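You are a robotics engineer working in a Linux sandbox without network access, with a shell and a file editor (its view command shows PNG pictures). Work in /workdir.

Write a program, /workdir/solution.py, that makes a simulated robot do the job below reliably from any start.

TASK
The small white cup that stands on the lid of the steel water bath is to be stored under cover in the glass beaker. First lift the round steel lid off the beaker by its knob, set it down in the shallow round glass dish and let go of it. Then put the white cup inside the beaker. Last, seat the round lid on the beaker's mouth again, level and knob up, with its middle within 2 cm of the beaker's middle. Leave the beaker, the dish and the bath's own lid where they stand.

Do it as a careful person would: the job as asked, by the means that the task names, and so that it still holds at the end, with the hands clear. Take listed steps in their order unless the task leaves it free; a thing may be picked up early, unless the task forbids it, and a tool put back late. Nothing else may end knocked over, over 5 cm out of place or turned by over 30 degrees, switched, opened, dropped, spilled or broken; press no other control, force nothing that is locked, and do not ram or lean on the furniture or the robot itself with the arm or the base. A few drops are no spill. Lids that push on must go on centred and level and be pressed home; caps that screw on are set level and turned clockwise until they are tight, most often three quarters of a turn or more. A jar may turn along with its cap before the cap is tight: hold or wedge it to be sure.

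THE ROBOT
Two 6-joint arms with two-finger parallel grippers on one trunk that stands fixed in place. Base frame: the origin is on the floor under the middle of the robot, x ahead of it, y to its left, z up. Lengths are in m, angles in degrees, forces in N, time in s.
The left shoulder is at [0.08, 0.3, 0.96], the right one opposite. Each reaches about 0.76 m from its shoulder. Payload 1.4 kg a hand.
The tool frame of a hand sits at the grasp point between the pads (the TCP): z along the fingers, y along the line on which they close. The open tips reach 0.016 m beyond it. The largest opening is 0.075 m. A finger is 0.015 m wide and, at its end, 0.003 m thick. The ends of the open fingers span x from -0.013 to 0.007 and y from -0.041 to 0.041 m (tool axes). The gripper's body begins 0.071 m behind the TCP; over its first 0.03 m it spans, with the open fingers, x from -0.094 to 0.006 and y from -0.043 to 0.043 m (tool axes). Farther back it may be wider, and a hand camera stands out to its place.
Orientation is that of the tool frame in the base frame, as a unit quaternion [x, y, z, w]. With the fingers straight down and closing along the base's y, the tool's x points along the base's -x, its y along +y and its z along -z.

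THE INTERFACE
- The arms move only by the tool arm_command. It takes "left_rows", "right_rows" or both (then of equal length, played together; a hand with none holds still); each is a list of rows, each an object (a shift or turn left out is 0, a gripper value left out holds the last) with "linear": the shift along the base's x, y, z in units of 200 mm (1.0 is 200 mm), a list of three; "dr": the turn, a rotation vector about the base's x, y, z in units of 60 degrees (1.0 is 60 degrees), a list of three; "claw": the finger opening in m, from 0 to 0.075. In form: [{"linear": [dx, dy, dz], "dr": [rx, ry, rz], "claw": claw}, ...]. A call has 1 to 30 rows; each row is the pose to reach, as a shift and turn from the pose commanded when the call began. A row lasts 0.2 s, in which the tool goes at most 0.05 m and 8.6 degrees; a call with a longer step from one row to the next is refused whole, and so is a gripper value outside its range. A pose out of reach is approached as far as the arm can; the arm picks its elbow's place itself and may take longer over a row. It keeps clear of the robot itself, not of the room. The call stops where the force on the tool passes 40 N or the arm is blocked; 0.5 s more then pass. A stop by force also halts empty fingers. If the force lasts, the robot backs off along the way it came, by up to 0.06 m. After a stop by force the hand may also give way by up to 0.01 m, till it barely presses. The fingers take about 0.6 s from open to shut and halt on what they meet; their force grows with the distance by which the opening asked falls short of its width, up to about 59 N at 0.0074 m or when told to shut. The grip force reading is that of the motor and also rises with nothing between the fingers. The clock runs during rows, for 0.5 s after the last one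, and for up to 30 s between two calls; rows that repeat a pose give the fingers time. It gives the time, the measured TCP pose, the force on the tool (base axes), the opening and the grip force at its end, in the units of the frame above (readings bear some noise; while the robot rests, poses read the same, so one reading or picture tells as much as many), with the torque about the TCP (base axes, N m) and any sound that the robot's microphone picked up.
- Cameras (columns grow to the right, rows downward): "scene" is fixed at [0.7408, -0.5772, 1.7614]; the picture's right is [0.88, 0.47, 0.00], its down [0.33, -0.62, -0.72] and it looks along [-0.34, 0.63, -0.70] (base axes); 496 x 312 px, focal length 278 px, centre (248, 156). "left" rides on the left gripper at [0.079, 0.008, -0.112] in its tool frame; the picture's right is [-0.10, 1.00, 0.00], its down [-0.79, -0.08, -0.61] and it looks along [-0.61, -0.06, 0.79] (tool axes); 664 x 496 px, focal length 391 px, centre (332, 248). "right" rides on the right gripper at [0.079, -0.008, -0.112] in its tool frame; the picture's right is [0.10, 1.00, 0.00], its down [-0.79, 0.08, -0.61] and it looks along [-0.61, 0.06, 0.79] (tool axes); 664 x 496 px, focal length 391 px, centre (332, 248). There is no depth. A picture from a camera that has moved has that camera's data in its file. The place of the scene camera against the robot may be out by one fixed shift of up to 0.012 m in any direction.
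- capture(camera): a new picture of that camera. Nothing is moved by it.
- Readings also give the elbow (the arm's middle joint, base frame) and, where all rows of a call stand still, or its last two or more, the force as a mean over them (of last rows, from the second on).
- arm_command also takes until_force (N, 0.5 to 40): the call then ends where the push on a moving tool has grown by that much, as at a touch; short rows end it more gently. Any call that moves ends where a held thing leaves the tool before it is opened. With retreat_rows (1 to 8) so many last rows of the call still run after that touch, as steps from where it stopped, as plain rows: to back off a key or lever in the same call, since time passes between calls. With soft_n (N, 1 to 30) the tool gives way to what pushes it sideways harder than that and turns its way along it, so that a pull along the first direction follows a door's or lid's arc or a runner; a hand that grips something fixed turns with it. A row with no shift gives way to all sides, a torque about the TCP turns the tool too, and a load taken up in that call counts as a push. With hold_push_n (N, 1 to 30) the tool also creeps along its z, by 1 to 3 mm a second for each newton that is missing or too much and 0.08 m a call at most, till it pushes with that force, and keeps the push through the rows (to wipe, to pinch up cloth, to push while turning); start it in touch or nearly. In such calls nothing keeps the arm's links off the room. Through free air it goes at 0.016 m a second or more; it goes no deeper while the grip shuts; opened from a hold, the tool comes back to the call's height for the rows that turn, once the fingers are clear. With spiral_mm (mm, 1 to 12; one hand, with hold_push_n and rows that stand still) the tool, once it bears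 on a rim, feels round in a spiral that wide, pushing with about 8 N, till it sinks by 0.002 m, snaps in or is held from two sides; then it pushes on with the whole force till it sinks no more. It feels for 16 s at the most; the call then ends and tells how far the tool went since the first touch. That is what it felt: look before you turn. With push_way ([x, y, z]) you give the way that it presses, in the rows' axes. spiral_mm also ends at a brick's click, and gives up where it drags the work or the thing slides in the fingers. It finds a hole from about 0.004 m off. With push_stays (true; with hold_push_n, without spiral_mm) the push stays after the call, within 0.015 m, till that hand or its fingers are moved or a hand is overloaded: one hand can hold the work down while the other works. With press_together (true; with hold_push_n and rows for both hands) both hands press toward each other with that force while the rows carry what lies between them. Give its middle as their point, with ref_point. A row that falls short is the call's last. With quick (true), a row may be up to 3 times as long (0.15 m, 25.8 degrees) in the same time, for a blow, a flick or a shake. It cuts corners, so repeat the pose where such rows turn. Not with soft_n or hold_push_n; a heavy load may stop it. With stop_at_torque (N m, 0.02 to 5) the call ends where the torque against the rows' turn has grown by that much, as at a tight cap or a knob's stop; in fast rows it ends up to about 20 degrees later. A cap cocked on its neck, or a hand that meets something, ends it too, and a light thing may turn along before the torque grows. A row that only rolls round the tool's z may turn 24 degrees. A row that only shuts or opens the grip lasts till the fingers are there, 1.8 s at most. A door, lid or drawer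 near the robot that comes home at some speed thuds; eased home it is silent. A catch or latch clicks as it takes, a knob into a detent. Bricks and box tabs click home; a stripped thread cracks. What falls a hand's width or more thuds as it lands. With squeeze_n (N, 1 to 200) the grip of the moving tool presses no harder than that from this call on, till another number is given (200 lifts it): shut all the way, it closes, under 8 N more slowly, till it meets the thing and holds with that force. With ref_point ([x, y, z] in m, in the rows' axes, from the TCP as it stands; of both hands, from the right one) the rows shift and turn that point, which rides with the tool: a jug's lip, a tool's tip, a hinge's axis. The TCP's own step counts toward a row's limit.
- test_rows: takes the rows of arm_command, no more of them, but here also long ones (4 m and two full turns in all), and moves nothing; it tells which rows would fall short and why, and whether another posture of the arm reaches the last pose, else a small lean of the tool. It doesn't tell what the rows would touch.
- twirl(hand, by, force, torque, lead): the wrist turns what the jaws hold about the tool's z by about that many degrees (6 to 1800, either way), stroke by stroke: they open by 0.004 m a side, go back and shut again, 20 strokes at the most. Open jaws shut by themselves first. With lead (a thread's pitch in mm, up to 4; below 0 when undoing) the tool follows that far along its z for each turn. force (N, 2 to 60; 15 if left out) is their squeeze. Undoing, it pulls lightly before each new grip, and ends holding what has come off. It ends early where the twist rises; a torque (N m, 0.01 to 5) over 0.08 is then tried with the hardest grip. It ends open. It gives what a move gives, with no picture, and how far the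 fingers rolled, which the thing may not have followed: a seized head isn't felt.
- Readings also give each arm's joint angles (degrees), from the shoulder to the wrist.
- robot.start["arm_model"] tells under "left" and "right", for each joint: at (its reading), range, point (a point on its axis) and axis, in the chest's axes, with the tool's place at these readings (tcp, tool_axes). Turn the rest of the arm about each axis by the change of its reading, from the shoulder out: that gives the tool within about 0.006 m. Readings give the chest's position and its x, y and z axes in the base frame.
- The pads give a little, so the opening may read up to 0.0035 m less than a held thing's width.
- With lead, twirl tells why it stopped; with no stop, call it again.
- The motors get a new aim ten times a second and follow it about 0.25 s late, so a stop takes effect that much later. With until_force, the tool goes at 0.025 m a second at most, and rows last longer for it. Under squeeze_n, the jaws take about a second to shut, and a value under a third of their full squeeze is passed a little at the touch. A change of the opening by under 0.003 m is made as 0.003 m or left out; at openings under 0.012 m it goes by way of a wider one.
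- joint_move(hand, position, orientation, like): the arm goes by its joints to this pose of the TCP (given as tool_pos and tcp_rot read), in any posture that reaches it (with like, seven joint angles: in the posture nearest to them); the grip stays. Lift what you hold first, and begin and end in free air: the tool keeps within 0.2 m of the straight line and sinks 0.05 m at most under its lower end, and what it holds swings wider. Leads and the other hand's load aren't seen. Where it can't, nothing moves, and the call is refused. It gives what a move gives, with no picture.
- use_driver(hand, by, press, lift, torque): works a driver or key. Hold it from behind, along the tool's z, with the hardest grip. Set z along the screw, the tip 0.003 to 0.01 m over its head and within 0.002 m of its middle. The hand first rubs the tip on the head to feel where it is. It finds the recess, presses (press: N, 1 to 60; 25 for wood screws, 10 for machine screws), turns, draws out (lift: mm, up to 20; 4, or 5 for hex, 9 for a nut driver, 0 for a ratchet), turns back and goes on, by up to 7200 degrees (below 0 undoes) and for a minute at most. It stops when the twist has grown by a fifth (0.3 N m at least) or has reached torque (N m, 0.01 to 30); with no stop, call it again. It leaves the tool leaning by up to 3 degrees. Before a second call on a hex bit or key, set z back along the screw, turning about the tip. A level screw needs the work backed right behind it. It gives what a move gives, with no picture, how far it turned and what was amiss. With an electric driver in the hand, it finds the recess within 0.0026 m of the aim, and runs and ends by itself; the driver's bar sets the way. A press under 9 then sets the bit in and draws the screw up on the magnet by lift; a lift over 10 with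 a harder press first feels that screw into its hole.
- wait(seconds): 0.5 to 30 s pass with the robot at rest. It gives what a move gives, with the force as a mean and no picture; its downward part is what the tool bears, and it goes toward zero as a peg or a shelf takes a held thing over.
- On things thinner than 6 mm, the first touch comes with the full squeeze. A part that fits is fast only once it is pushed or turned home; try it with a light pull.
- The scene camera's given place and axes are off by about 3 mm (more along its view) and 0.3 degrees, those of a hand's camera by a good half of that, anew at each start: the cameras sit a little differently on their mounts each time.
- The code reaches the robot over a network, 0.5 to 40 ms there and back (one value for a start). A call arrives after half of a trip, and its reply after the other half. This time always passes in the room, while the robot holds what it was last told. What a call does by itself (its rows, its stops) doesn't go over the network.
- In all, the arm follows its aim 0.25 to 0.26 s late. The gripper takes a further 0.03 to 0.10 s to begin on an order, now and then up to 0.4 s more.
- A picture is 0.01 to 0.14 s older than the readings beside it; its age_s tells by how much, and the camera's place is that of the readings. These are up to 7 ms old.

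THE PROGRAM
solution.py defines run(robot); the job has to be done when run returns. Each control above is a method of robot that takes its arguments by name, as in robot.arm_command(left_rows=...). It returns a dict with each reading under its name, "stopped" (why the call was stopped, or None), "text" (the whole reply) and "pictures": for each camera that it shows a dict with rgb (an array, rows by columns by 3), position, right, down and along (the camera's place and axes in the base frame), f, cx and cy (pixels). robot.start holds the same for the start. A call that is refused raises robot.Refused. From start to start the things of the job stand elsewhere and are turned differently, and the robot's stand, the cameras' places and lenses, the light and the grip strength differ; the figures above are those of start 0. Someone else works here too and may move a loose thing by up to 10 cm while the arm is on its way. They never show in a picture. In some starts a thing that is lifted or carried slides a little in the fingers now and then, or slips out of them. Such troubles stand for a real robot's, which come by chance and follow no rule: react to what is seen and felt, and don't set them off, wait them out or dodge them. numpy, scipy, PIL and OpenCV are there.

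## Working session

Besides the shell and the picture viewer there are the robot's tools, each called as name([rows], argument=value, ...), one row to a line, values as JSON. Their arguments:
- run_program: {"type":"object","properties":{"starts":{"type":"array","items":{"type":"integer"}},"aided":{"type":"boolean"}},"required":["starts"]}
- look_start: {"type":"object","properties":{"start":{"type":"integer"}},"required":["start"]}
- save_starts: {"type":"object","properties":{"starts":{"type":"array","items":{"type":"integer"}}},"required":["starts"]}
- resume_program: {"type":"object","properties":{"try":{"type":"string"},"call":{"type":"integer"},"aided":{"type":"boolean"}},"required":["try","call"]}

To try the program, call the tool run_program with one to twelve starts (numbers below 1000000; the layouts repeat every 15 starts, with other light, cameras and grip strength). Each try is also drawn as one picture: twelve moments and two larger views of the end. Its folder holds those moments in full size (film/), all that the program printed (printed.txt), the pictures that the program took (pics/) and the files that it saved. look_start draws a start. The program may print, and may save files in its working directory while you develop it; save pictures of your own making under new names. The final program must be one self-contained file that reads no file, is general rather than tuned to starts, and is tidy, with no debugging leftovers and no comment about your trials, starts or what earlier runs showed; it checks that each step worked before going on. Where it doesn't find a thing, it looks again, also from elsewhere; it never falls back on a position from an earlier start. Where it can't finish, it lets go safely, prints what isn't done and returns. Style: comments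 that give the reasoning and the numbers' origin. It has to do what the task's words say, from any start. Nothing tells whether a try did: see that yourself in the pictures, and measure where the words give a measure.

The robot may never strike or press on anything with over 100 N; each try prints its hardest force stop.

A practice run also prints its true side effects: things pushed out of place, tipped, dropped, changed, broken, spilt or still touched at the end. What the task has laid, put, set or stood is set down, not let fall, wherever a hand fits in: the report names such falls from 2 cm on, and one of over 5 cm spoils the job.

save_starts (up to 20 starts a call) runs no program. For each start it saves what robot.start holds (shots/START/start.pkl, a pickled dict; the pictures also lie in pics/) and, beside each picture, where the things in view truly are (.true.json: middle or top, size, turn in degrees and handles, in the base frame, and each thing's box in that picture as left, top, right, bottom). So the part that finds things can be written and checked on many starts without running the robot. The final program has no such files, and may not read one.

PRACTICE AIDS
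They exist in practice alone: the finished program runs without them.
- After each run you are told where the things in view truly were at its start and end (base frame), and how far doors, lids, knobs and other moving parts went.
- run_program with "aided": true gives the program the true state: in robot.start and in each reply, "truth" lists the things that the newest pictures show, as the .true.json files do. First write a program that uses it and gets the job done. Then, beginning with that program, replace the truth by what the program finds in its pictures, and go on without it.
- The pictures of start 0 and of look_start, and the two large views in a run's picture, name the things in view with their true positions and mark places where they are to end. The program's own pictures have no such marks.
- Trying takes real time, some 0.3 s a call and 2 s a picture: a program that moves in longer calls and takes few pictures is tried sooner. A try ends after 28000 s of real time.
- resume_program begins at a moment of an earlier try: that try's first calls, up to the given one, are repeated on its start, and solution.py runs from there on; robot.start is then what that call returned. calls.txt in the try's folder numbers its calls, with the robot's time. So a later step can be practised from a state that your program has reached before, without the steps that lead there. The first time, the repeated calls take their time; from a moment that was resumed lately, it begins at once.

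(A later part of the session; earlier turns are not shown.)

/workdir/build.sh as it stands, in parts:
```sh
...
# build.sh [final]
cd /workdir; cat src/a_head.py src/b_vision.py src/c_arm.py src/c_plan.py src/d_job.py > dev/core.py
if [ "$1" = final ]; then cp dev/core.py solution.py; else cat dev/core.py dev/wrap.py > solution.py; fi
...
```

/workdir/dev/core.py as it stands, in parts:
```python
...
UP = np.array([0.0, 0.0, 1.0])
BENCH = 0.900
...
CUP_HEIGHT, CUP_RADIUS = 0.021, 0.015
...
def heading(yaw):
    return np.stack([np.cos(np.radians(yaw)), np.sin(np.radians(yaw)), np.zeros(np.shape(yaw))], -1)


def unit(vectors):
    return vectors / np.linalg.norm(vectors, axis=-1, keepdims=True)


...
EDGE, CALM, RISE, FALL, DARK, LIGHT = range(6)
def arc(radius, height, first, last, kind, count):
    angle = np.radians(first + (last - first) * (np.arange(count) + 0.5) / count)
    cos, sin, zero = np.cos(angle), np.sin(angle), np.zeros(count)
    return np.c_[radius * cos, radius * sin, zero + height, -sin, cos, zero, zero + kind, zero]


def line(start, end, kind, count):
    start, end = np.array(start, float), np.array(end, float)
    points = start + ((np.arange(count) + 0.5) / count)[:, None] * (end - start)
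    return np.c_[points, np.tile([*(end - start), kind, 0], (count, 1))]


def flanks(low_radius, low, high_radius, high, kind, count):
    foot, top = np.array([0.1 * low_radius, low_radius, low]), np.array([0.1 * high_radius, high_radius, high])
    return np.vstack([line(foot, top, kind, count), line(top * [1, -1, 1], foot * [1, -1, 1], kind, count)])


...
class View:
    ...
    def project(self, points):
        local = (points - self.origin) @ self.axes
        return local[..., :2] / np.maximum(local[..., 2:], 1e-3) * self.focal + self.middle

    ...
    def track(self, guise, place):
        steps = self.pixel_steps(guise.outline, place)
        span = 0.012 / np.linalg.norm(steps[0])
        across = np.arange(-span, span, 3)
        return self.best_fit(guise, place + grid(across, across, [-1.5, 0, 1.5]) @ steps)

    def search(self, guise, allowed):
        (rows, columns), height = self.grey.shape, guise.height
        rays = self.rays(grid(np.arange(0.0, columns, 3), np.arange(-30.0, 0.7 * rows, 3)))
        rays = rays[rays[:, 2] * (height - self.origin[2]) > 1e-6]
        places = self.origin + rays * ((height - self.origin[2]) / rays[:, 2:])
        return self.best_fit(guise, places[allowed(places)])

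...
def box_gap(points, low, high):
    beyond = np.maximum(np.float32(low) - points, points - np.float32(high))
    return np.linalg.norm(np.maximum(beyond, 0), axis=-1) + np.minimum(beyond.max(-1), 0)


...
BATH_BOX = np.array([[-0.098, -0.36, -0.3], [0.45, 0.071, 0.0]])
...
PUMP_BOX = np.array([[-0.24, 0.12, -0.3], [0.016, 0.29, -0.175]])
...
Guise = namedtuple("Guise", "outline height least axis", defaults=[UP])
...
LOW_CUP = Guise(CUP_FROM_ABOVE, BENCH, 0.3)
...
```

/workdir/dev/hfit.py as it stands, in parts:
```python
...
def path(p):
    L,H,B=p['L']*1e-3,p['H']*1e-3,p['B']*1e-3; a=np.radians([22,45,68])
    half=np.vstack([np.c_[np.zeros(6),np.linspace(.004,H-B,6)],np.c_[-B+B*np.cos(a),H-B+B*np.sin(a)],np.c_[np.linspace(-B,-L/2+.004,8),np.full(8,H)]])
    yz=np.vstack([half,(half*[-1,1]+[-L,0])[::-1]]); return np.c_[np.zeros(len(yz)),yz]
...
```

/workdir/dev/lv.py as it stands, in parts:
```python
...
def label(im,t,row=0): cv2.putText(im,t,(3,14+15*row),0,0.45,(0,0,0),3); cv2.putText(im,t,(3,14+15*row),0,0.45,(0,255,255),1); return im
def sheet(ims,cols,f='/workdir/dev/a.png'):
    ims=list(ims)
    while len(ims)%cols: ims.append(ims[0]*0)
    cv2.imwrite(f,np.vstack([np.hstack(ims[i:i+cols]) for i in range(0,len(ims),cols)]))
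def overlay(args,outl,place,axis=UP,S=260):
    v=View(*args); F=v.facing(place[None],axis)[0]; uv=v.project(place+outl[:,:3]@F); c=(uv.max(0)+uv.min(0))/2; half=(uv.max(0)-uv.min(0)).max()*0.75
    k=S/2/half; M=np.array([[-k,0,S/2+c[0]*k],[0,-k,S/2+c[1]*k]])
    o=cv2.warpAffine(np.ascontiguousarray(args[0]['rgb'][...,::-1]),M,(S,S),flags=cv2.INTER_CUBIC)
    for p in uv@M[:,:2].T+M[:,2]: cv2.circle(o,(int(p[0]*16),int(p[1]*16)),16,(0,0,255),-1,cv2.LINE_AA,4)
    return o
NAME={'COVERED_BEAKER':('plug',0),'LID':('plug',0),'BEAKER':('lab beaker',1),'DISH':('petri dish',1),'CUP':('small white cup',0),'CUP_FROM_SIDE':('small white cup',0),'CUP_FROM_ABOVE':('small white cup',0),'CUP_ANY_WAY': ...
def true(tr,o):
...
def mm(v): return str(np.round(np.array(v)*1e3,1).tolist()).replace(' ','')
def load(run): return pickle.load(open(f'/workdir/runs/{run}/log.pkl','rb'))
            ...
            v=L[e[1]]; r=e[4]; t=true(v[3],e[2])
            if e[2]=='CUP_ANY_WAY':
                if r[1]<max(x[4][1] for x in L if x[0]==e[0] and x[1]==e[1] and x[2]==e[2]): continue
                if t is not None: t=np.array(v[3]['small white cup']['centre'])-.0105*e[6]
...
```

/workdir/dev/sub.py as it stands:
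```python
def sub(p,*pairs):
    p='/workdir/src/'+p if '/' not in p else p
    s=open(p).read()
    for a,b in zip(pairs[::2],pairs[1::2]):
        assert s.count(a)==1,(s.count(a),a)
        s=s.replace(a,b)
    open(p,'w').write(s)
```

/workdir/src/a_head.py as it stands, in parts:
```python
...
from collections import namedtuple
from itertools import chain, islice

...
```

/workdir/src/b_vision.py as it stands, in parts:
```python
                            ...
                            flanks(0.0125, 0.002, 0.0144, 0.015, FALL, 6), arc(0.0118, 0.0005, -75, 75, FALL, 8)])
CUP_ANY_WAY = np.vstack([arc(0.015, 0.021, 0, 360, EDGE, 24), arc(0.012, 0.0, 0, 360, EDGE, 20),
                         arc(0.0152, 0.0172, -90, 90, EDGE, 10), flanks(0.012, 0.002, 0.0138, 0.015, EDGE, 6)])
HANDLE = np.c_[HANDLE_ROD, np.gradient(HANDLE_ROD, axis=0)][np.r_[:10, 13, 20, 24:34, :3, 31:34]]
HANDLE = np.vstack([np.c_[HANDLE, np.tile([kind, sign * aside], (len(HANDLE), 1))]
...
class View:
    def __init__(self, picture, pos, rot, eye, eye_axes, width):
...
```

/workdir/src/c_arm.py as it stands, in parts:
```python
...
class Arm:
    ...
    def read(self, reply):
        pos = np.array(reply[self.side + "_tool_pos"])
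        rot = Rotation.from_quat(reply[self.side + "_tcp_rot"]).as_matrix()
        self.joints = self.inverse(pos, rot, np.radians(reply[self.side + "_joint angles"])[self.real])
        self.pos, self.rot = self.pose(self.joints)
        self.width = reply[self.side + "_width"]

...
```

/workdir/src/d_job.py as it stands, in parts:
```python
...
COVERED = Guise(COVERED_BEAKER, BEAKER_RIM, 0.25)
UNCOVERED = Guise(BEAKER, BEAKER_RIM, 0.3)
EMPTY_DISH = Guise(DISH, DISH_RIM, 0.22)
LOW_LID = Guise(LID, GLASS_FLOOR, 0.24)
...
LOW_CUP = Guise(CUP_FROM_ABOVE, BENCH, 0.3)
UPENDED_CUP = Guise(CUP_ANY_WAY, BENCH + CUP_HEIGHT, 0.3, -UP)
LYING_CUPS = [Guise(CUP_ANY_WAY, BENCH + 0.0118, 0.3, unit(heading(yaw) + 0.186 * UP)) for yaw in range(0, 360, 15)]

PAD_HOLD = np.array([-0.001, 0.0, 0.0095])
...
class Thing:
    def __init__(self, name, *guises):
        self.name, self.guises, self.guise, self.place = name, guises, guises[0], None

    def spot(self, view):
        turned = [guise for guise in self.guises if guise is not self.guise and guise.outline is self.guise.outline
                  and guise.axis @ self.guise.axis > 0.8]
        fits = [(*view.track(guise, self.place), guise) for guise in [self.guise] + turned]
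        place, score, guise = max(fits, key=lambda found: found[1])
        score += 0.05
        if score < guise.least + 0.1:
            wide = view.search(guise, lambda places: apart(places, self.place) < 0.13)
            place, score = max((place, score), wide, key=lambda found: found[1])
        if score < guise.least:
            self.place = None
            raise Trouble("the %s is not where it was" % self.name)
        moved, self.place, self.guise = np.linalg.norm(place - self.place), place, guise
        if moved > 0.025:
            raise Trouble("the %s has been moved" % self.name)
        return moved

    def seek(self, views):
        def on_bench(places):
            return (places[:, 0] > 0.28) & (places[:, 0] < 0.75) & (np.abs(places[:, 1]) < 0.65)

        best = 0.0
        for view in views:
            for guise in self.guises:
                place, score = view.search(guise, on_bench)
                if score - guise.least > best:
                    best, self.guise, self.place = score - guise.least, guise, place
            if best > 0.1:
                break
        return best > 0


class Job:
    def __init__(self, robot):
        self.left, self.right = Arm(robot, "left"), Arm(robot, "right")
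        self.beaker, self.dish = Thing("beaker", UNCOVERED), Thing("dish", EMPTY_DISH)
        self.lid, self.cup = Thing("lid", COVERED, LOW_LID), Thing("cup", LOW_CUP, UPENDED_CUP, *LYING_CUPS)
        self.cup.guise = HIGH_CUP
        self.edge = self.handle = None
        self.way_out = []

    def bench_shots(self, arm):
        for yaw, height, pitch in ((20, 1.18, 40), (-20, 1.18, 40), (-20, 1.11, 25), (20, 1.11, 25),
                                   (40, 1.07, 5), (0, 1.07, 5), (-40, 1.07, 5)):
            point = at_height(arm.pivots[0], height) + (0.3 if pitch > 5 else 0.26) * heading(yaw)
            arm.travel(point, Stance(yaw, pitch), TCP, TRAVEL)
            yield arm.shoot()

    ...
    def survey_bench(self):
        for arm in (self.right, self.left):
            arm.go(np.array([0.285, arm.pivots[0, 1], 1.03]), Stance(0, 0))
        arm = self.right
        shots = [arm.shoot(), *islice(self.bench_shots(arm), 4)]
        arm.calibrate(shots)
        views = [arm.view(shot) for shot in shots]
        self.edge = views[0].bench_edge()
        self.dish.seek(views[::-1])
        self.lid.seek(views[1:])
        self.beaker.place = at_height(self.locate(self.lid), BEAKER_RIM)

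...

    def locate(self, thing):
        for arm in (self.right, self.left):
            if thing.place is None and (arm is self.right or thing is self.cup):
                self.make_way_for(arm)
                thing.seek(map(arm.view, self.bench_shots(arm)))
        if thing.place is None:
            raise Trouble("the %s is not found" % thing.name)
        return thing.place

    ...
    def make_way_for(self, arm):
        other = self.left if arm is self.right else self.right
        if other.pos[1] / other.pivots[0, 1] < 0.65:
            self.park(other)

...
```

View /workdir/dev/a.png

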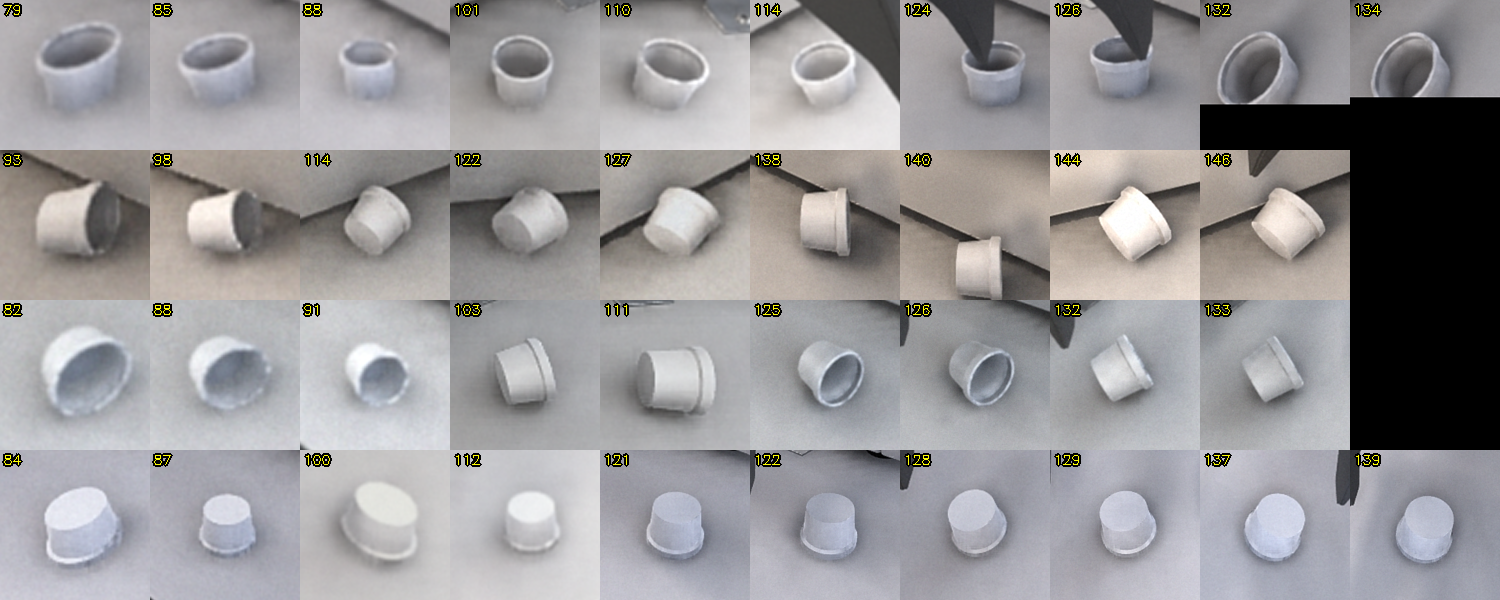

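View /workdir/dev/b.png

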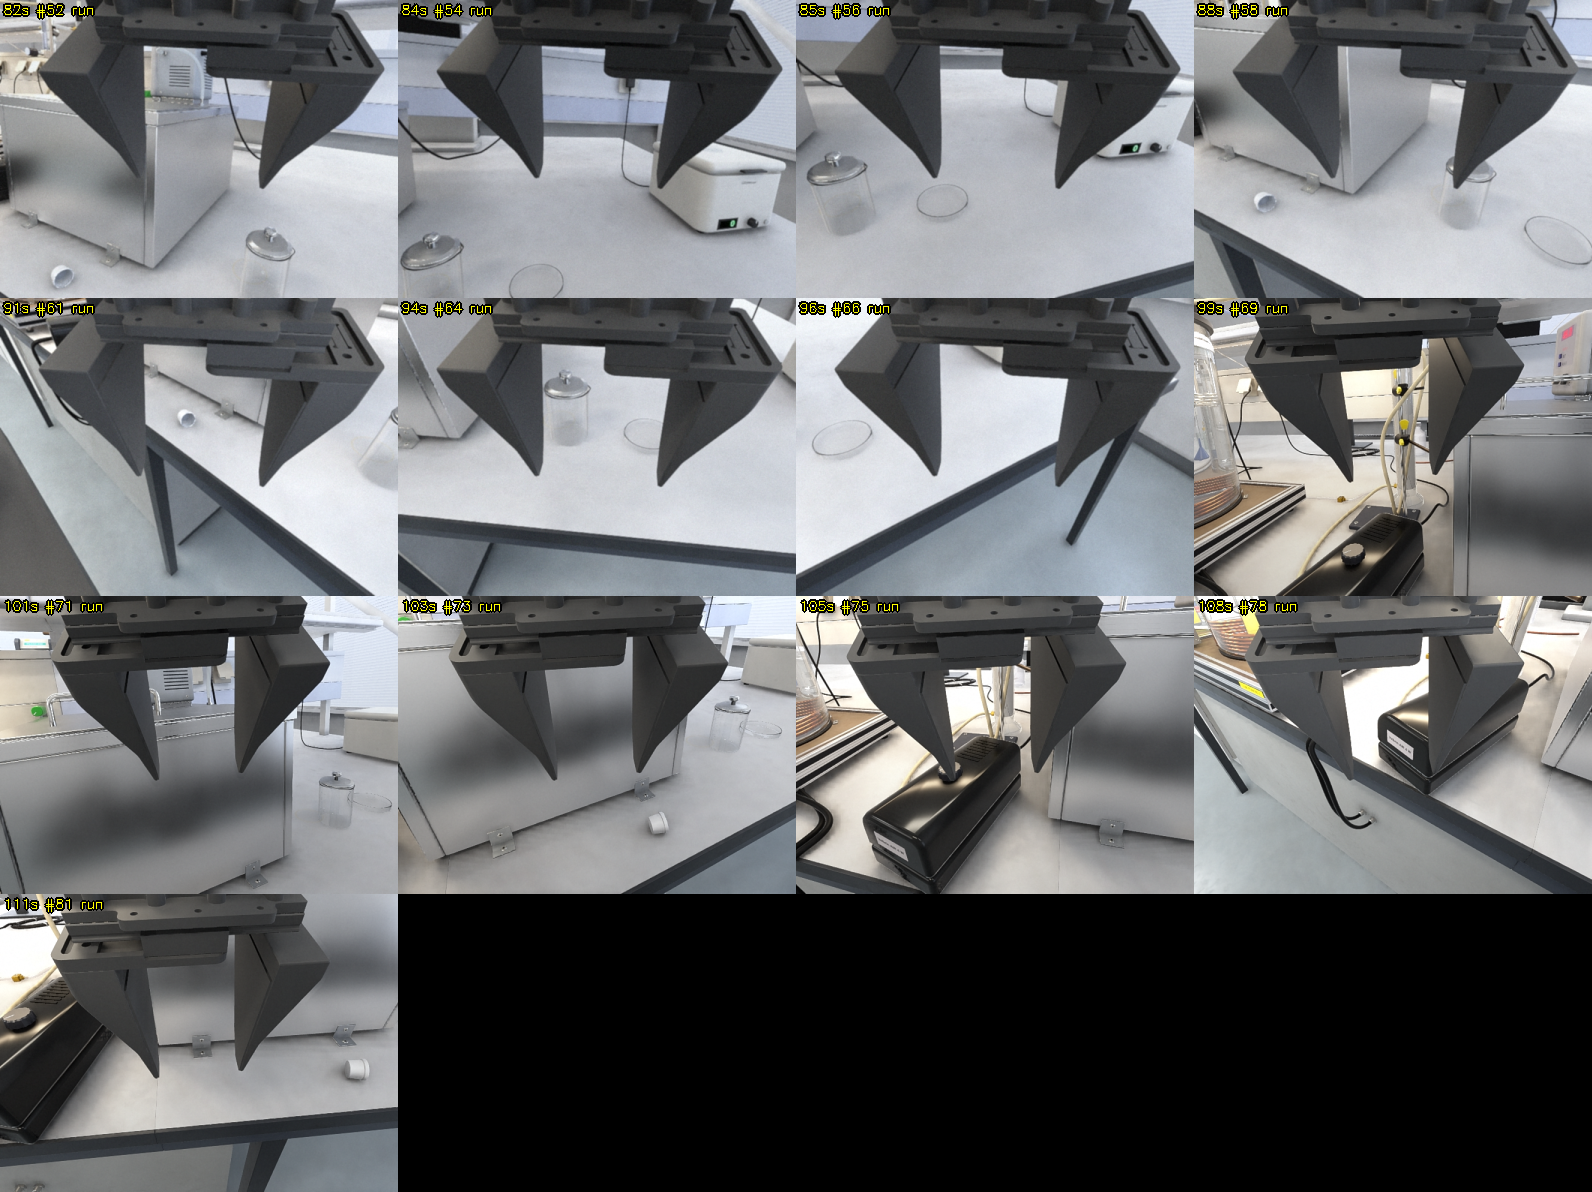

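```bash
cd /workdir && cat > dev/t10.py <<'E'
import sys,time; sys.path.insert(0,'/workdir/dev')
from lv import *
BELOW=np.vstack([arc(0.0118,0,90,270,RISE,12),arc(0.0118,0,-80,80,EDGE,8),arc(0.0152,0.0208,-90,90,RISE,14),arc(0.0146,0.0172,-70,70,EDGE,6),
   flanks(0.012,0.001,0.0142,0.016,FALL,6),flanks(0.0153,0.0172,0.0153,0.0205,FALL,2)])
MOUTH=np.vstack([arc(0.0137,0.021,0,360,RISE,20),arc(0.0152,0.0208,90,270,FALL,8),arc(0.0146,0.021,-80,80,LIGHT,6),arc(0.0118,0.0005,-80,80,FALL,12),
   flanks(0.012,0.001,0.0142,0.016,FALL,6),flanks(0.0153,0.0172,0.0153,0.0205,FALL,2)])
AX=[unit(heading(yaw) + 0.14 * UP) for yaw in range(0, 360, 15)]
G=[LOW_CUP,Guise(BELOW,BENCH+CUP_HEIGHT,.3,-UP)]+[Guise(o,BENCH+.0118,.3,a) for o in (BELOW,MOUTH) for a in AX]
ims=[]
for run in sys.argv[1:]:
    L=load(run)
    views=[e for e in L if e[0]=='view' and e[5]>70]
    H=[e for e in L if e[0]=='fit_handle'][-1][4][0]; edge=float([e for e in L if e[0]=='note' and e[2].startswith('edge')][0][2].split()[1])
    def on_bench(p):
        return (p[:, 0] > edge) & (p[:, 0] < 0.75) & (np.abs(p[:, 1]) < 0.65) & (box_gap(p,*(BATH_BOX+H))>0.008)& (box_gap(p,*(PUMP_BOX+H))>0.0)
    print(run)
    for e in views:
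        v=View(*e[2]); c=np.array(e[3]['small white cup']['centre']); t=time.time()
        R=[(*v.search(g,on_bench),g) for g in G]; dt=time.time()-t
        uv=v.project(c); vis=0<uv[0]<664 and 0<uv[1]<496 and v.free[int(uv[1]),int(uv[0])]>0
        def d(r): return 1e3*np.linalg.norm(r[0]+.0105*r[2].axis-c) if r[0] is not None else 999
        def f(r): return '%.2f d%3.0f'%(r[1],d(r))
        def y(r): return f(r)+' y%4d'%round(np.degrees(np.arctan2(r[2].axis[1],r[2].axis[0])))
        b=max(R[2:26],key=lambda r:r[1]); m=max(R[26:],key=lambda r:r[1])
        print(round(e[5]),'vis' if vis else '   ','%.2f'%np.linalg.norm(v.origin-c),'up',f(R[0]),'| down',f(R[1]),'| base',y(b),'| mouth',y(m),'| false %.2f'%max([r[1] for r in R if d(r)>30]+[0]),'%.0fs'%dt)
        b=max(R,key=lambda r:r[1])
        if b[0] is not None: ims.append(label(overlay(e[2],b[2].outline,b[0],b[2].axis,150),'%d %.2f'%(e[5],b[1])))
sheet(ims,10,'/workdir/dev/m%s.png'%sys.argv[1][-1])
E
python dev/t10.py 020_start2 020_start3 > dev/g0.txt & python dev/t10.py 020_start1 020_start4 > dev/g1.txt; wait; cat dev/g0.txt dev/g1.txt
```

```text
020_start2
93 vis 0.56 up 0.06 d282 | down 0.17 d270 | base 0.23 d269 y  60 | mouth 0.23 d  7 y -60 | false 0.23 12s
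95     0.64 up 0.04 d520 | down 0.18 d533 | base 0.18 d559 y -90 | mouth 0.14 d533 y 105 | false 0.18 13s
96     0.62 up 0.03 d676 | down 0.14 d488 | base 0.19 d298 y 120 | mouth 0.14 d297 y 120 | false 0.19 19s
98 vis 0.52 up 0.03 d559 | down 0.20 d354 | base 0.25 d347 y   0 | mouth 0.26 d  9 y -60 | false 0.25 16s
102     0.51 up 0.09 d249 | down 0.15 d389 | base 0.19 d253 y  90 | mouth 0.13 d253 y 105 | false 0.19 13s
105     0.57 up 0.07 d309 | down 0.15 d485 | base 0.22 d649 y -90 | mouth 0.11 d313 y 120 | false 0.22 17s
107     0.67 up 0.04 d563 | down 0.18 d458 | base 0.18 d454 y 105 | mouth 0.16 d457 y  75 | false 0.18 12s
110     0.47 up 0.12 d472 | down 0.22 d345 | base 0.25 d508 y   0 | mouth 0.15 d476 y-165 | false 0.25 7s
112     0.42 up 0.05 d411 | down 0.18 d  8 | base 0.29 d  6 y  30 | mouth 0.13 d  4 y -75 | false 0.23 9s
114 vis 0.38 up 0.04 d289 | down 0.19 d606 | base 0.50 d  3 y -60 | mouth 0.16 d  5 y  15 | false 0.26 13s
116     0.44 up 0.11 d333 | down 0.32 d343 | base 0.44 d339 y -75 | mouth 0.32 d339 y -90 | false 0.44 12s
119     0.48 up 0.05 d480 | down 0.23 d341 | base 0.30 d340 y -90 | mouth 0.16 d341 y -90 | false 0.30 9s
122 vis 0.41 up 0.03 d231 | down 0.26 d494 | base 0.45 d  5 y -60 | mouth 0.14 d255 y-135 | false 0.26 10s
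127 vis 0.40 up 0.07 d229 | down 0.17 d235 | base 0.48 d  4 y -60 | mouth 0.18 d 12 y  15 | false 0.21 10s
138 vis 0.22 up 0.02 d178 | down 0.14 d275 | base 0.28 d584 y 150 | mouth 0.26 d  5 y -60 | false 0.28 12s
140 vis 0.20 up 0.11 d100 | down 0.13 d482 | base 0.32 d486 y 150 | mouth 0.12 d 97 y-120 | false 0.32 15s
144 vis 0.20 up 0.01 d359 | down 0.14 d 91 | base 0.53 d  7 y -60 | mouth 0.16 d569 y 150 | false 0.25 11s
146 vis 0.21 up 0.00 d244 | down 0.13 d225 | base 0.55 d  8 y -60 | mouth 0.12 d 11 y  15 | false 0.23 13s
020_start3
82 vis 0.49 up 0.05 d551 | down 0.18 d321 | base 0.27 d306 y  30 | mouth 0.42 d  5 y-105 | false 0.27 12s
84     0.57 up 0.06 d651 | down 0.19 d412 | base 0.23 d413 y  90 | mouth 0.19 d323 y  90 | false 0.23 11s
85     0.55 up 0.03 d485 | down 0.15 d347 | base 0.20 d318 y 120 | mouth 0.17 d320 y 105 | false 0.20 17s
88 vis 0.45 up 0.05 d478 | down 0.15 d314 | base 0.24 d625 y 150 | mouth 0.36 d  7 y-105 | false 0.24 17s
91 vis 0.44 up 0.07 d399 | down 0.14 d324 | base 0.24 d388 y  90 | mouth 0.40 d  3 y-105 | false 0.24 12s
94     0.50 up 0.06 d273 | down 0.12 d358 | base 0.18 d371 y 105 | mouth 0.11 d439 y-135 | false 0.18 17s
96     0.60 up 0.09 d524 | down 0.16 d379 | base 0.23 d440 y  45 | mouth 0.14 d517 y -75 | false 0.23 11s
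99     0.47 up 0.10 d541 | down 0.17 d426 | base 0.29 d455 y -75 | mouth 0.14 d546 y-165 | false 0.29 6s
101     0.41 up 0.07 d 95 | down 0.16 d371 | base 0.23 d425 y -60 | mouth 0.17 d429 y 120 | false 0.23 9s
103 vis 0.37 up 0.05 d375 | down 0.24 d647 | base 0.37 d  5 y-105 | mouth 0.16 d502 y 105 | false 0.27 14s
105     0.44 up 0.10 d553 | down 0.23 d542 | base 0.38 d439 y -75 | mouth 0.21 d441 y -75 | false 0.38 11s
108     0.49 up 0.09 d528 | down 0.23 d419 | base 0.26 d418 y -90 | mouth 0.19 d594 y 150 | false 0.26 9s
111 vis 0.40 up 0.04 d609 | down 0.25 d574 | base 0.29 d171 y-135 | mouth 0.17 d170 y-135 | false 0.29 12s
115     0.37 up 0.05 d 92 | down 0.12 d  9 | base 0.14 d 49 y -75 | mouth 0.11 d 48 y  90 | false 0.14 11s
125 vis 0.21 up 0.03 d223 | down 0.11 d320 | base 0.24 d  5 y  60 | mouth 0.54 d  3 y-105 | false 0.18 16s
126 vis 0.16 up 0.02 d272 | down 0.08 d247 | base 0.25 d  4 y  60 | mouth 0.50 d  3 y-105 | false 0.13 18s
132 vis 0.20 up 0.15 d 92 | down 0.18 d 21 | base 0.24 d 98 y   0 | mouth 0.18 d100 y   0 | false 0.24 16s
133 vis 0.18 up 0.17 d144 | down 0.16 d 16 | base 0.45 d121 y   0 | mouth 0.24 d143 y   0 | false 0.45 16s
020_start1
79 vis 0.52 up 0.44 d  8 | down 0.26 d270 | base 0.31 d272 y  15 | mouth 0.14 d237 y-165 | false 0.31 14s
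81     0.61 up 0.07 d527 | down 0.07 d516 | base 0.09 d522 y 165 | mouth 0.16 d523 y 105 | false 0.16 12s
83     0.59 up 0.05 d751 | down 0.18 d540 | base 0.22 d278 y  60 | mouth 0.17 d281 y 165 | false 0.22 19s
85 vis 0.49 up 0.42 d  5 | down 0.25 d268 | base 0.30 d271 y  30 | mouth 0.18 d486 y-135 | false 0.30 16s
88 vis 0.48 up 0.36 d 16 | down 0.21 d344 | base 0.27 d345 y  90 | mouth 0.22 d342 y 105 | false 0.27 11s
92     0.54 up 0.07 d488 | down 0.20 d489 | base 0.27 d307 y 105 | mouth 0.20 d486 y-150 | false 0.27 15s
94     0.63 up 0.04 d425 | down 0.16 d425 | base 0.18 d431 y  90 | mouth 0.11 d427 y  90 | false 0.18 12s
97     0.46 up 0.10 d499 | down 0.15 d549 | base 0.27 d546 y -15 | mouth 0.13 d507 y-165 | false 0.27 6s
99     0.41 up 0.08 d 51 | down 0.23 d450 | base 0.29 d433 y -75 | mouth 0.21 d390 y 120 | false 0.29 11s
101 vis 0.37 up 0.54 d  6 | down 0.19 d606 | base 0.36 d  3 y -30 | mouth 0.30 d 20 y 150 | false 0.26 14s
103     0.44 up 0.11 d345 | down 0.24 d410 | base 0.40 d381 y -75 | mouth 0.26 d495 y 165 | false 0.40 11s
106     0.48 up 0.09 d496 | down 0.23 d495 | base 0.23 d249 y -90 | mouth 0.13 d217 y -90 | false 0.23 9s
110 vis 0.40 up 0.44 d  6 | down 0.33 d526 | base 0.28 d 11 y   0 | mouth 0.16 d555 y -90 | false 0.33 10s
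114 vis 0.38 up 0.49 d  3 | down 0.38 d 14 | base 0.31 d  6 y -60 | mouth 0.22 d 15 y 150 | false 0.16 10s
124 vis 0.23 up 0.50 d  9 | down 0.18 d 24 | base 0.26 d 15 y   0 | mouth 0.15 d 39 y 135 | false 0.19 17s
126 vis 0.22 up 0.51 d 12 | down 0.19 d 44 | base 0.29 d 11 y  60 | mouth 0.09 d 22 y-165 | false 0.19 17s
132 vis 0.20 up 0.58 d  6 | down 0.11 d227 | base 0.36 d237 y   0 | mouth 0.20 d239 y   0 | false 0.36 17s
134 vis 0.19 up 0.61 d  4 | down 0.13 d225 | base 0.35 d  5 y  15 | mouth 0.16 d  7 y 165 | false 0.29 15s
020_start4
78     0.42 up 0.05 d383 | down 0.13 d130 | base 0.20 d231 y -60 | mouth 0.09 d 81 y -90 | false 0.20 10s
80     0.50 up 0.04 d609 | down 0.03 d487 | base 0.06 d502 y  60 | mouth 0.04 d305 y 135 | false 0.06 11s
82     0.48 up 0.05 d527 | down 0.07 d742 | base 0.07 d735 y -15 | mouth 0.06 d502 y -90 | false 0.07 18s
84 vis 0.39 up 0.02 d261 | down 0.56 d  6 | base 0.37 d  3 y  45 | mouth 0.17 d189 y-165 | false 0.23 19s
87 vis 0.38 up 0.06 d272 | down 0.53 d  7 | base 0.36 d  4 y  45 | mouth 0.15 d  0 y  45 | false 0.20 14s
91     0.43 up 0.04 d482 | down 0.15 d184 | base 0.18 d200 y   0 | mouth 0.10 d202 y 180 | false 0.18 23s
93     0.52 up 0.09 d652 | down 0.09 d608 | base 0.21 d674 y -90 | mouth 0.13 d673 y -90 | false 0.21 16s
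96     0.49 up 0.09 d654 | down 0.21 d652 | base 0.35 d446 y -75 | mouth 0.19 d444 y -90 | false 0.35 6s
98     0.42 up 0.05 d 73 | down 0.16 d476 | base 0.23 d489 y-135 | mouth 0.10 d489 y-135 | false 0.23 10s
100 vis 0.38 up 0.11 d471 | down 0.45 d 10 | base 0.23 d  9 y-135 | mouth 0.24 d214 y 165 | false 0.24 15s
102     0.47 up 0.05 d611 | down 0.24 d627 | base 0.30 d454 y -75 | mouth 0.17 d559 y -90 | false 0.30 10s
105     0.51 up 0.09 d675 | down 0.25 d672 | base 0.26 d644 y  90 | mouth 0.15 d620 y -75 | false 0.26 11s
108     0.42 up 0.24 d547 | down 0.24 d555 | base 0.41 d549 y -60 | mouth 0.24 d552 y -60 | false 0.41 15s
112 vis 0.37 up 0.12 d157 | down 0.45 d 11 | base 0.37 d  7 y -45 | mouth 0.19 d162 y  60 | false 0.33 13s
121 vis 0.20 up 0.05 d215 | down 0.56 d  6 | base 0.29 d 12 y  15 | mouth 0.17 d 10 y-150 | false 0.22 19s
122 vis 0.16 up 0.06 d297 | down 0.50 d  3 | base 0.30 d 11 y  30 | mouth 0.14 d 14 y-135 | false 0.18 21s
128 vis 0.20 up 0.15 d131 | down 0.63 d  6 | base 0.31 d118 y   0 | mouth 0.22 d  9 y 165 | false 0.31 17s
129 vis 0.17 up 0.17 d159 | down 0.58 d  6 | base 0.49 d125 y   0 | mouth 0.27 d152 y   0 | false 0.49 19s
137 vis 0.20 up 0.03 d143 | down 0.60 d  3 | base 0.39 d100 y 180 | mouth 0.23 d  7 y-105 | false 0.39 16s
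139 vis 0.17 up 0.05 d105 | down 0.63 d  3 | base 0.21 d  5 y 105 | mouth 0.19 d 80 y -75 | false 0.19 14s
145 vis 0.19 up 0.09 d237 | down 0.34 d  3 | base 0.19 d223 y 105 | mouth 0.13 d215 y 150 | false 0.19 12s
146 vis 0.15 up 0.09 d318 | down 0.34 d  3 | base 0.23 d547 y-105 | mouth 0.11 d168 y 165 | false 0.23 14s
```

View /workdir/dev/m2.png

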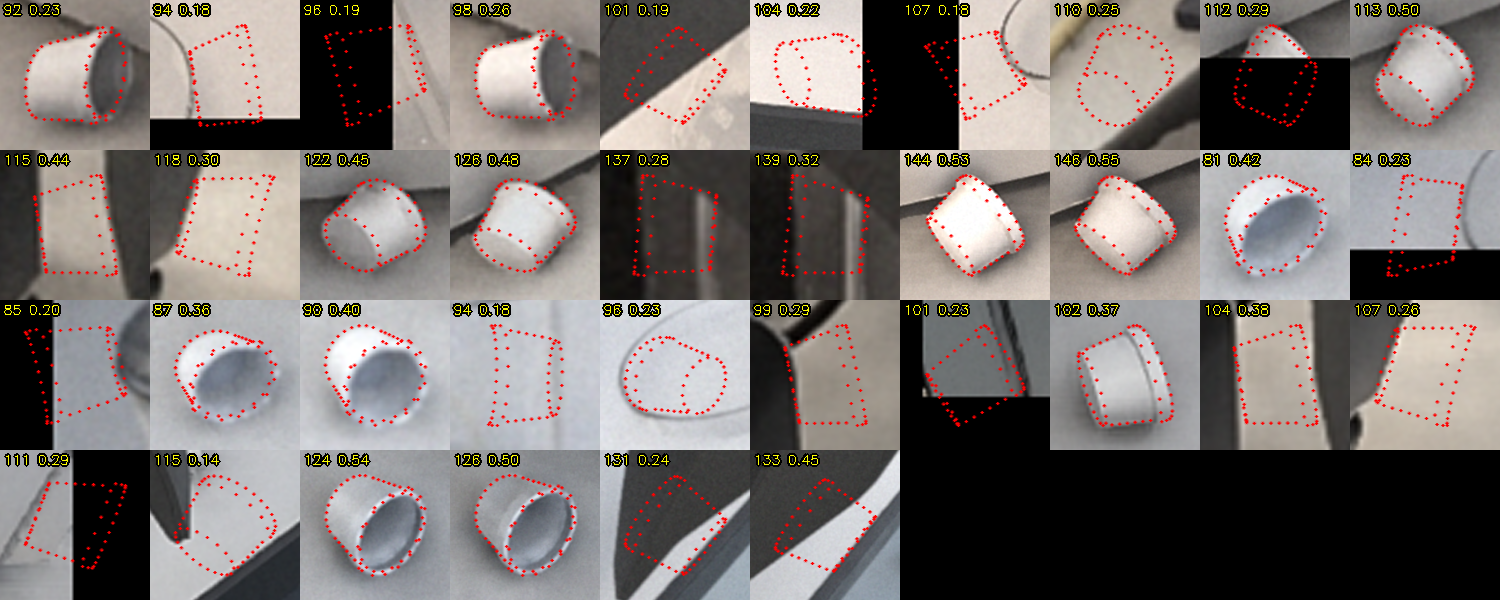

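View /workdir/dev/m1.png

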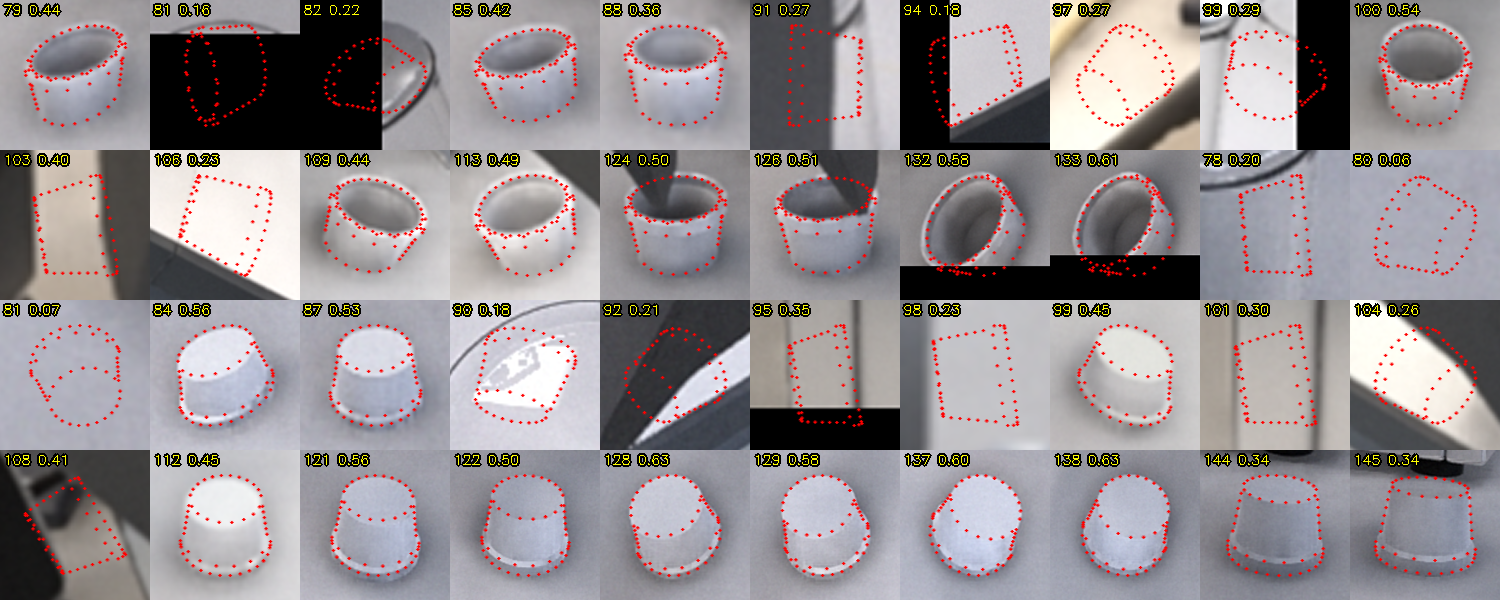

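```bash
cd /workdir && cat > dev/t12.py <<'E'
import sys,time; sys.path.insert(0,'/workdir/dev')
from lv import *
WALL=np.vstack([flanks(0.012,0.001,0.0142,0.016,FALL,8),flanks(0.0153,0.0172,0.0153,0.0205,FALL,2)]+[line([0,s*0.019,z],[0,s*0.03,z],CALM,6) for s in (1,-1) for z in (0,.021)])
BELOW=np.vstack([WALL,arc(0.0118,0,90,270,RISE,12),arc(0.0118,0,-80,80,EDGE,6),arc(0.0152,0.0208,-90,90,RISE,14),arc(0.0146,0.0172,-70,70,EDGE,6)])
MOUTH=np.vstack([WALL,arc(0.0137,0.021,0,360,RISE,16),arc(0.0152,0.0208,90,270,FALL,8),arc(0.0146,0.021,-80,80,LIGHT,4),arc(0.0118,0.0005,-80,80,FALL,12)])
ims=[]
for run,yaw in (('020_start2',-60),('020_start3',-105)):
    L=load(run)
    for e in [e for e in L if e[0]=='view' and e[5]>70]:
        v=View(*e[2]); c=np.array(e[3]['small white cup']['centre'])
        uv=v.project(c); vis=0<uv[0]<664 and 0<uv[1]<496 and v.free[int(uv[1]),int(uv[0])]>0
        if not vis: continue
        R=[]
        for y in range(yaw-15,yaw+16,5):
            a=unit(heading(y)+.14*UP)
            for nm,o in (('base',BELOW),('mouth',MOUTH)):
                R.append((*v.track(Guise(o,BENCH+.0118,.3,a),c-.0105*a),nm,y,o,a))
        b=max(R,key=lambda r:r[1]); b15=max([r for r in R if r[3]==yaw],key=lambda r:r[1])
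        print(run,round(e[5]),'elev %.0f'%np.degrees(np.arcsin(unit(v.origin-c)@b[5])),b[2:4],'%.2f (%.2f)'%(b[1],b15[1]),mm(b[0]+.0105*b[5]-c))
        ims.append(label(overlay(e[2],b[4],b[0],b[5],250),'%d %.2f'%(e[5],b[1])))
sheet(ims,6)
E
python dev/t12.py
```

```text
020_start2 93 elev 30 ('mouth', -65) 0.21 (0.18) [4.0,5.0,-0.5]
020_start2 98 elev 31 ('mouth', -65) 0.21 (0.18) [5.2,9.0,-3.1]
020_start2 114 elev -29 ('base', -60) 0.37 (0.37) [2.6,-1.4,-0.7]
020_start2 122 elev -38 ('base', -60) 0.34 (0.34) [3.0,-3.1,-0.7]
020_start2 127 elev -30 ('base', -55) 0.36 (0.36) [2.7,-2.9,-1.6]
020_start2 138 elev 5 ('mouth', -60) 0.21 (0.21) [3.8,2.4,-0.5]
020_start2 140 elev 2 ('base', -60) 0.10 (0.10) [-16.7,-10.9,-0.1]
020_start2 144 elev -15 ('base', -60) 0.39 (0.39) [3.1,-2.7,-3.4]
020_start2 146 elev -15 ('base', -65) 0.42 (0.41) [2.2,-4.4,-3.7]
020_start3 82 elev 56 ('mouth', -105) 0.30 (0.30) [3.4,0.8,2.1]
020_start3 88 elev 58 ('mouth', -105) 0.26 (0.26) [2.8,3.8,1.2]
020_start3 91 elev 54 ('mouth', -105) 0.29 (0.29) [2.0,3.9,0.7]
020_start3 103 elev -10 ('base', -110) 0.30 (0.27) [2.0,-0.8,-0.2]
020_start3 111 elev -13 ('base', -115) 0.20 (0.16) [-0.8,-0.8,-2.5]
020_start3 125 elev 40 ('mouth', -105) 0.38 (0.38) [2.2,-0.4,2.2]
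020_start3 126 elev 41 ('mouth', -105) 0.36 (0.36) [2.5,-0.4,2.4]
020_start3 132 elev 6 ('mouth', -110) 0.16 (0.15) [1.7,0.3,4.5]
020_start3 133 elev -1 ('base', -105) 0.25 (0.25) [2.3,0.8,3.3]
```

View /workdir/dev/a.png

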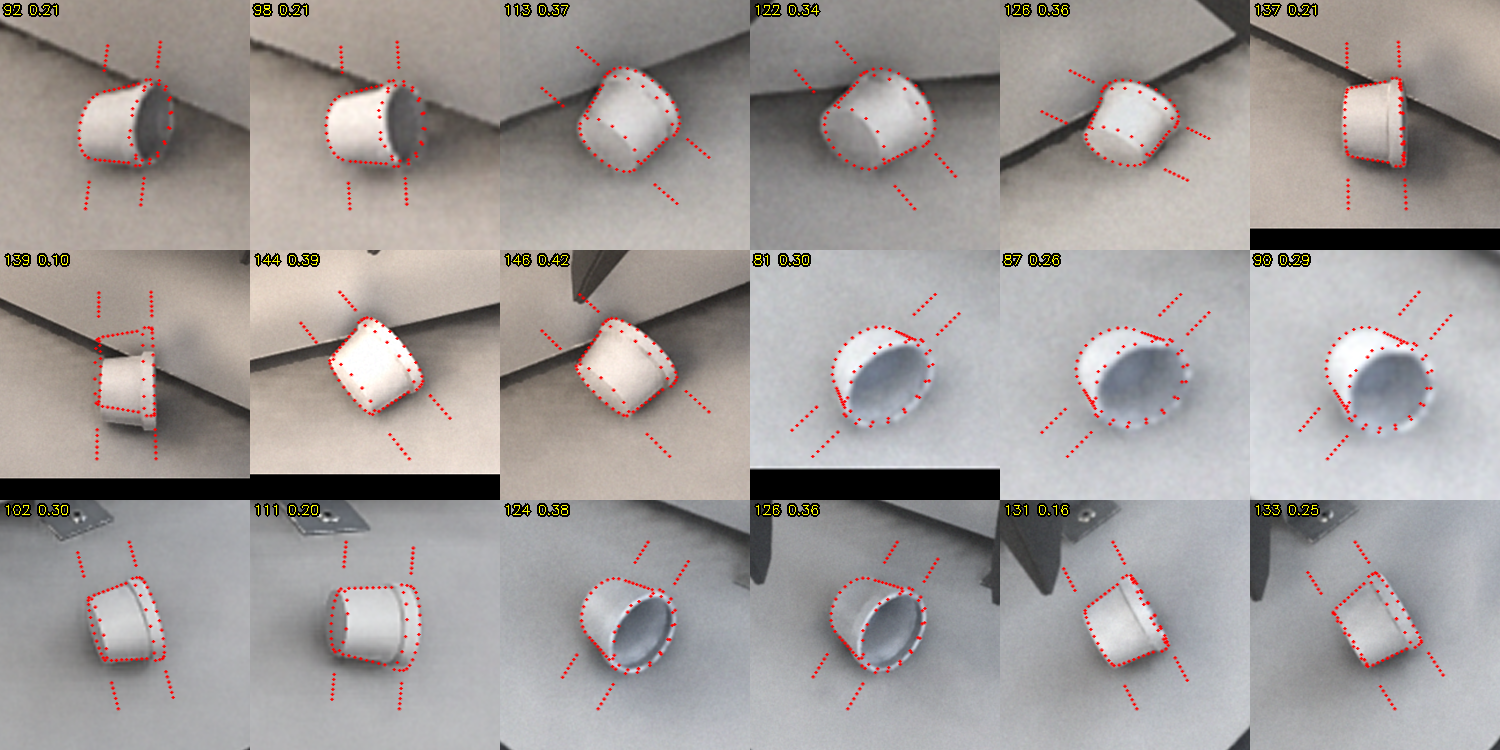

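```bash
cd /workdir && python - <<'E'
exec(open('dev/sub.py').read())
sub('b_vision.py','''CUP_ANY_WAY = np.vstack([arc(0.015, 0.021, 0, 360, EDGE, 24), arc(0.012, 0.0, 0, 360, EDGE, 20),
                         arc(0.0152, 0.0172, -90, 90, EDGE, 10), flanks(0.012, 0.002, 0.0138, 0.015, EDGE, 6)])
''','''CUP_WALL = np.vstack([flanks(0.012, 0.001, 0.0142, 0.016, FALL, 8), flanks(0.0153, 0.0172, 0.0153, 0.0205, FALL, 2)]
                     + [line([0, side * 0.019, z], [0, side * 0.03, z], CALM, 6) for side in (1, -1) for z in (0, 0.021)])
CUP_BASE_FIRST = np.vstack([CUP_WALL, arc(0.0118, 0.0, 90, 270, RISE, 12), arc(0.0118, 0.0, -80, 80, EDGE, 6),
                            arc(0.0152, 0.0208, -90, 90, RISE, 14), arc(0.0146, 0.0172, -70, 70, EDGE, 6)])
CUP_MOUTH_FIRST = np.vstack([CUP_WALL, arc(0.0137, 0.021, 0, 360, RISE, 16), arc(0.0152, 0.0208, 90, 270, FALL, 8),
                             arc(0.0146, 0.021, -80, 80, LIGHT, 4), arc(0.0118, 0.0005, -80, 80, FALL, 12)])
''')
sub('a_head.py','import chain, islice','import chain, islice, tee')
sub('d_job.py','''UPENDED_CUP = Guise(CUP_ANY_WAY, BENCH + CUP_HEIGHT, 0.3, -UP)
LYING_CUPS = [Guise(CUP_ANY_WAY, BENCH + 0.0118, 0.3, unit(heading(yaw) + 0.186 * UP)) for yaw in range(0, 360, 15)]
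''','''FALLEN_CUP = [Guise(CUP_BASE_FIRST, BENCH + CUP_HEIGHT, 0.2, -UP)] + [
    Guise(outline, BENCH + 0.0118, 0.2, unit(heading(yaw) + 0.14 * UP))
    for outline in (CUP_BASE_FIRST, CUP_MOUTH_FIRST) for yaw in range(0, 360, 15)]
''',
'''    def __init__(self, name, *guises):
        self.name, self.guises, self.guise, self.place = name, guises, guises[0], None
''','''    def __init__(self, name, usual, fallen=()):
        self.name, self.usual, self.fallen, self.guise, self.place = name, usual, fallen, usual[0], None
''',
'''        turned = [guise for guise in self.guises if guise is not self.guise and guise.outline is self.guise.outline
                  and guise.axis @ self.guise.axis > 0.8]
        fits = [(*view.track(guise, self.place), guise) for guise in [self.guise] + turned]
''','''        guises = [guise for guise in self.fallen if guise.axis @ self.guise.axis > 0.8] or [self.guise]
        fits = [(*view.track(guise, self.place), guise) for guise in guises]
''',
'''    def seek(self, views):
        def on_bench(places):
            return (places[:, 0] > 0.28) & (places[:, 0] < 0.75) & (np.abs(places[:, 1]) < 0.65)

        best = 0.0
        for view in views:
            for guise in self.guises:
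                place, score = view.search(guise, on_bench)
                if score - guise.least > best:
                    best, self.guise, self.place = score - guise.least, guise, place
            if best > 0.1:
                break
        return best > 0
''','''    def seek(self, views, allowed):
        best = 0.0
        for guises, same_views in zip((self.usual, self.fallen), tee(views)):
            for view in same_views:
                for guise in guises:
                    place, score = view.search(guise, allowed)
                    if score - guise.least > best:
                        best, self.guise, self.place = score - guise.least, guise, place
                if best > 0.1:
                    break
            if best > 0:
                break
''',
'''Thing("beaker", UNCOVERED), Thing("dish", EMPTY_DISH)''','''Thing("beaker", [UNCOVERED]), Thing("dish", [EMPTY_DISH])''',
'''Thing("lid", COVERED, LOW_LID), Thing("cup", LOW_CUP, UPENDED_CUP, *LYING_CUPS)''','''Thing("lid", [COVERED, LOW_LID]), Thing("cup", [LOW_CUP], FALLEN_CUP)''',
'''        self.dish.seek(views[::-1])
        self.lid.seek(views[1:])
''','''        self.dish.seek(views[::-1], self.on_bench)
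        self.lid.seek(views[1:], self.on_bench)
''',
'''    def locate(self, thing):
        for arm in (self.right, self.left):
            if thing.place is None and (arm is self.right or thing is self.cup):
                self.make_way_for(arm)
                thing.seek(map(arm.view, self.bench_shots(arm)))
''','''    def on_bench(self, places):
        free = (places[:, 0] > self.edge) & (places[:, 0] < 0.75) & (np.abs(places[:, 1]) < 0.65)
        for box in (BATH_BOX, PUMP_BOX) if self.handle is not None else ():
            free &= box_gap(places, *(box + self.handle)) > -0.005
        return free

    def locate(self, thing):
        if thing.place is None:
            arms = (self.right, self.left) if thing is self.cup else (self.right,)
            thing.seek((arm.view(shot) for arm in arms for shot in self.bench_shots(arm)), self.on_bench)
''',
'''    def bench_shots(self, arm):
''','''    def bench_shots(self, arm):
        self.make_way_for(arm)
''')
E
./build.sh; sed -i "s/'CUP_ANY_WAY':('small white cup',0)/'CUP_BASE_FIRST':('small white cup',0),'CUP_MOUTH_FIRST':('small white cup',0)/; s/if e\[2\]=='CUP_ANY_WAY':/if e[2].endswith('_FIRST'):/; s/x\[1\]==e\[1\] and x\[2\]==e\[2\])/x[1]==e[1] and x[2].endswith('_FIRST'))/" dev/lv.py
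cat > dev/t10.py <<'E'
import sys,time; sys.path.insert(0,'/workdir/dev')
from lv import *
G=FALLEN_CUP
for run in sys.argv[1:]:
    L=load(run)
    views=[e for e in L if e[0]=='view' and e[5]>70][:14]
    class J: pass
    J.handle=[e for e in L if e[0]=='fit_handle'][-1][4][0]; J.edge=float([e for e in L if e[0]=='note' and e[2].startswith('edge')][0][2].split()[1])
    o=[]
    for e in views:
        v=View(*e[2]); c=np.array(e[3]['small white cup']['centre']); t=time.time()
        R=[(*v.search(g,lambda p:Job.on_bench(J,p)),g) for g in G]; dt=time.time()-t
        def d(r): return 1e3*np.linalg.norm(r[0]+.0105*r[2].axis-c) if r[0] is not None else 999
        o.append('%.2f/%.2f'%(max([r[1] for r in R if d(r)<30]+[0]),max([r[1] for r in R if d(r)>30]+[0])))
    print(run,' '.join(o),'%.0fs'%dt)
E
python dev/t10.py 020_start2 020_start3 > dev/g0.txt & python dev/t10.py 020_start1 020_start4 > dev/g1.txt; wait; cat dev/g0.txt dev/g1.txt
```

```text
020_start2 0.18/0.15 0.00/0.12 0.00/0.11 0.18/0.16 0.11/0.19 0.00/0.18 0.00/0.14 0.00/0.20 0.21/0.15 0.37/0.14 0.00/0.24 0.00/0.19 0.34/0.17 0.36/0.18 7s
020_start3 0.30/0.16 0.00/0.17 0.00/0.13 0.26/0.15 0.29/0.14 0.00/0.13 0.00/0.16 0.00/0.22 0.00/0.16 0.27/0.20 0.00/0.25 0.00/0.19 0.16/0.16 0.08/0.18 6s
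020_start1 0.16/0.23 0.00/0.13 0.00/0.14 0.15/0.21 0.19/0.18 0.00/0.17 0.00/0.14 0.00/0.21 0.07/0.21 0.25/0.15 0.00/0.26 0.00/0.17 0.17/0.21 0.24/0.14 9s
020_start4 0.00/0.12 0.00/0.04 0.00/0.06 0.39/0.15 0.37/0.14 0.00/0.13 0.00/0.15 0.00/0.17 0.00/0.14 0.30/0.20 0.00/0.19 0.00/0.20 0.00/0.21 0.30/0.19 9s
```

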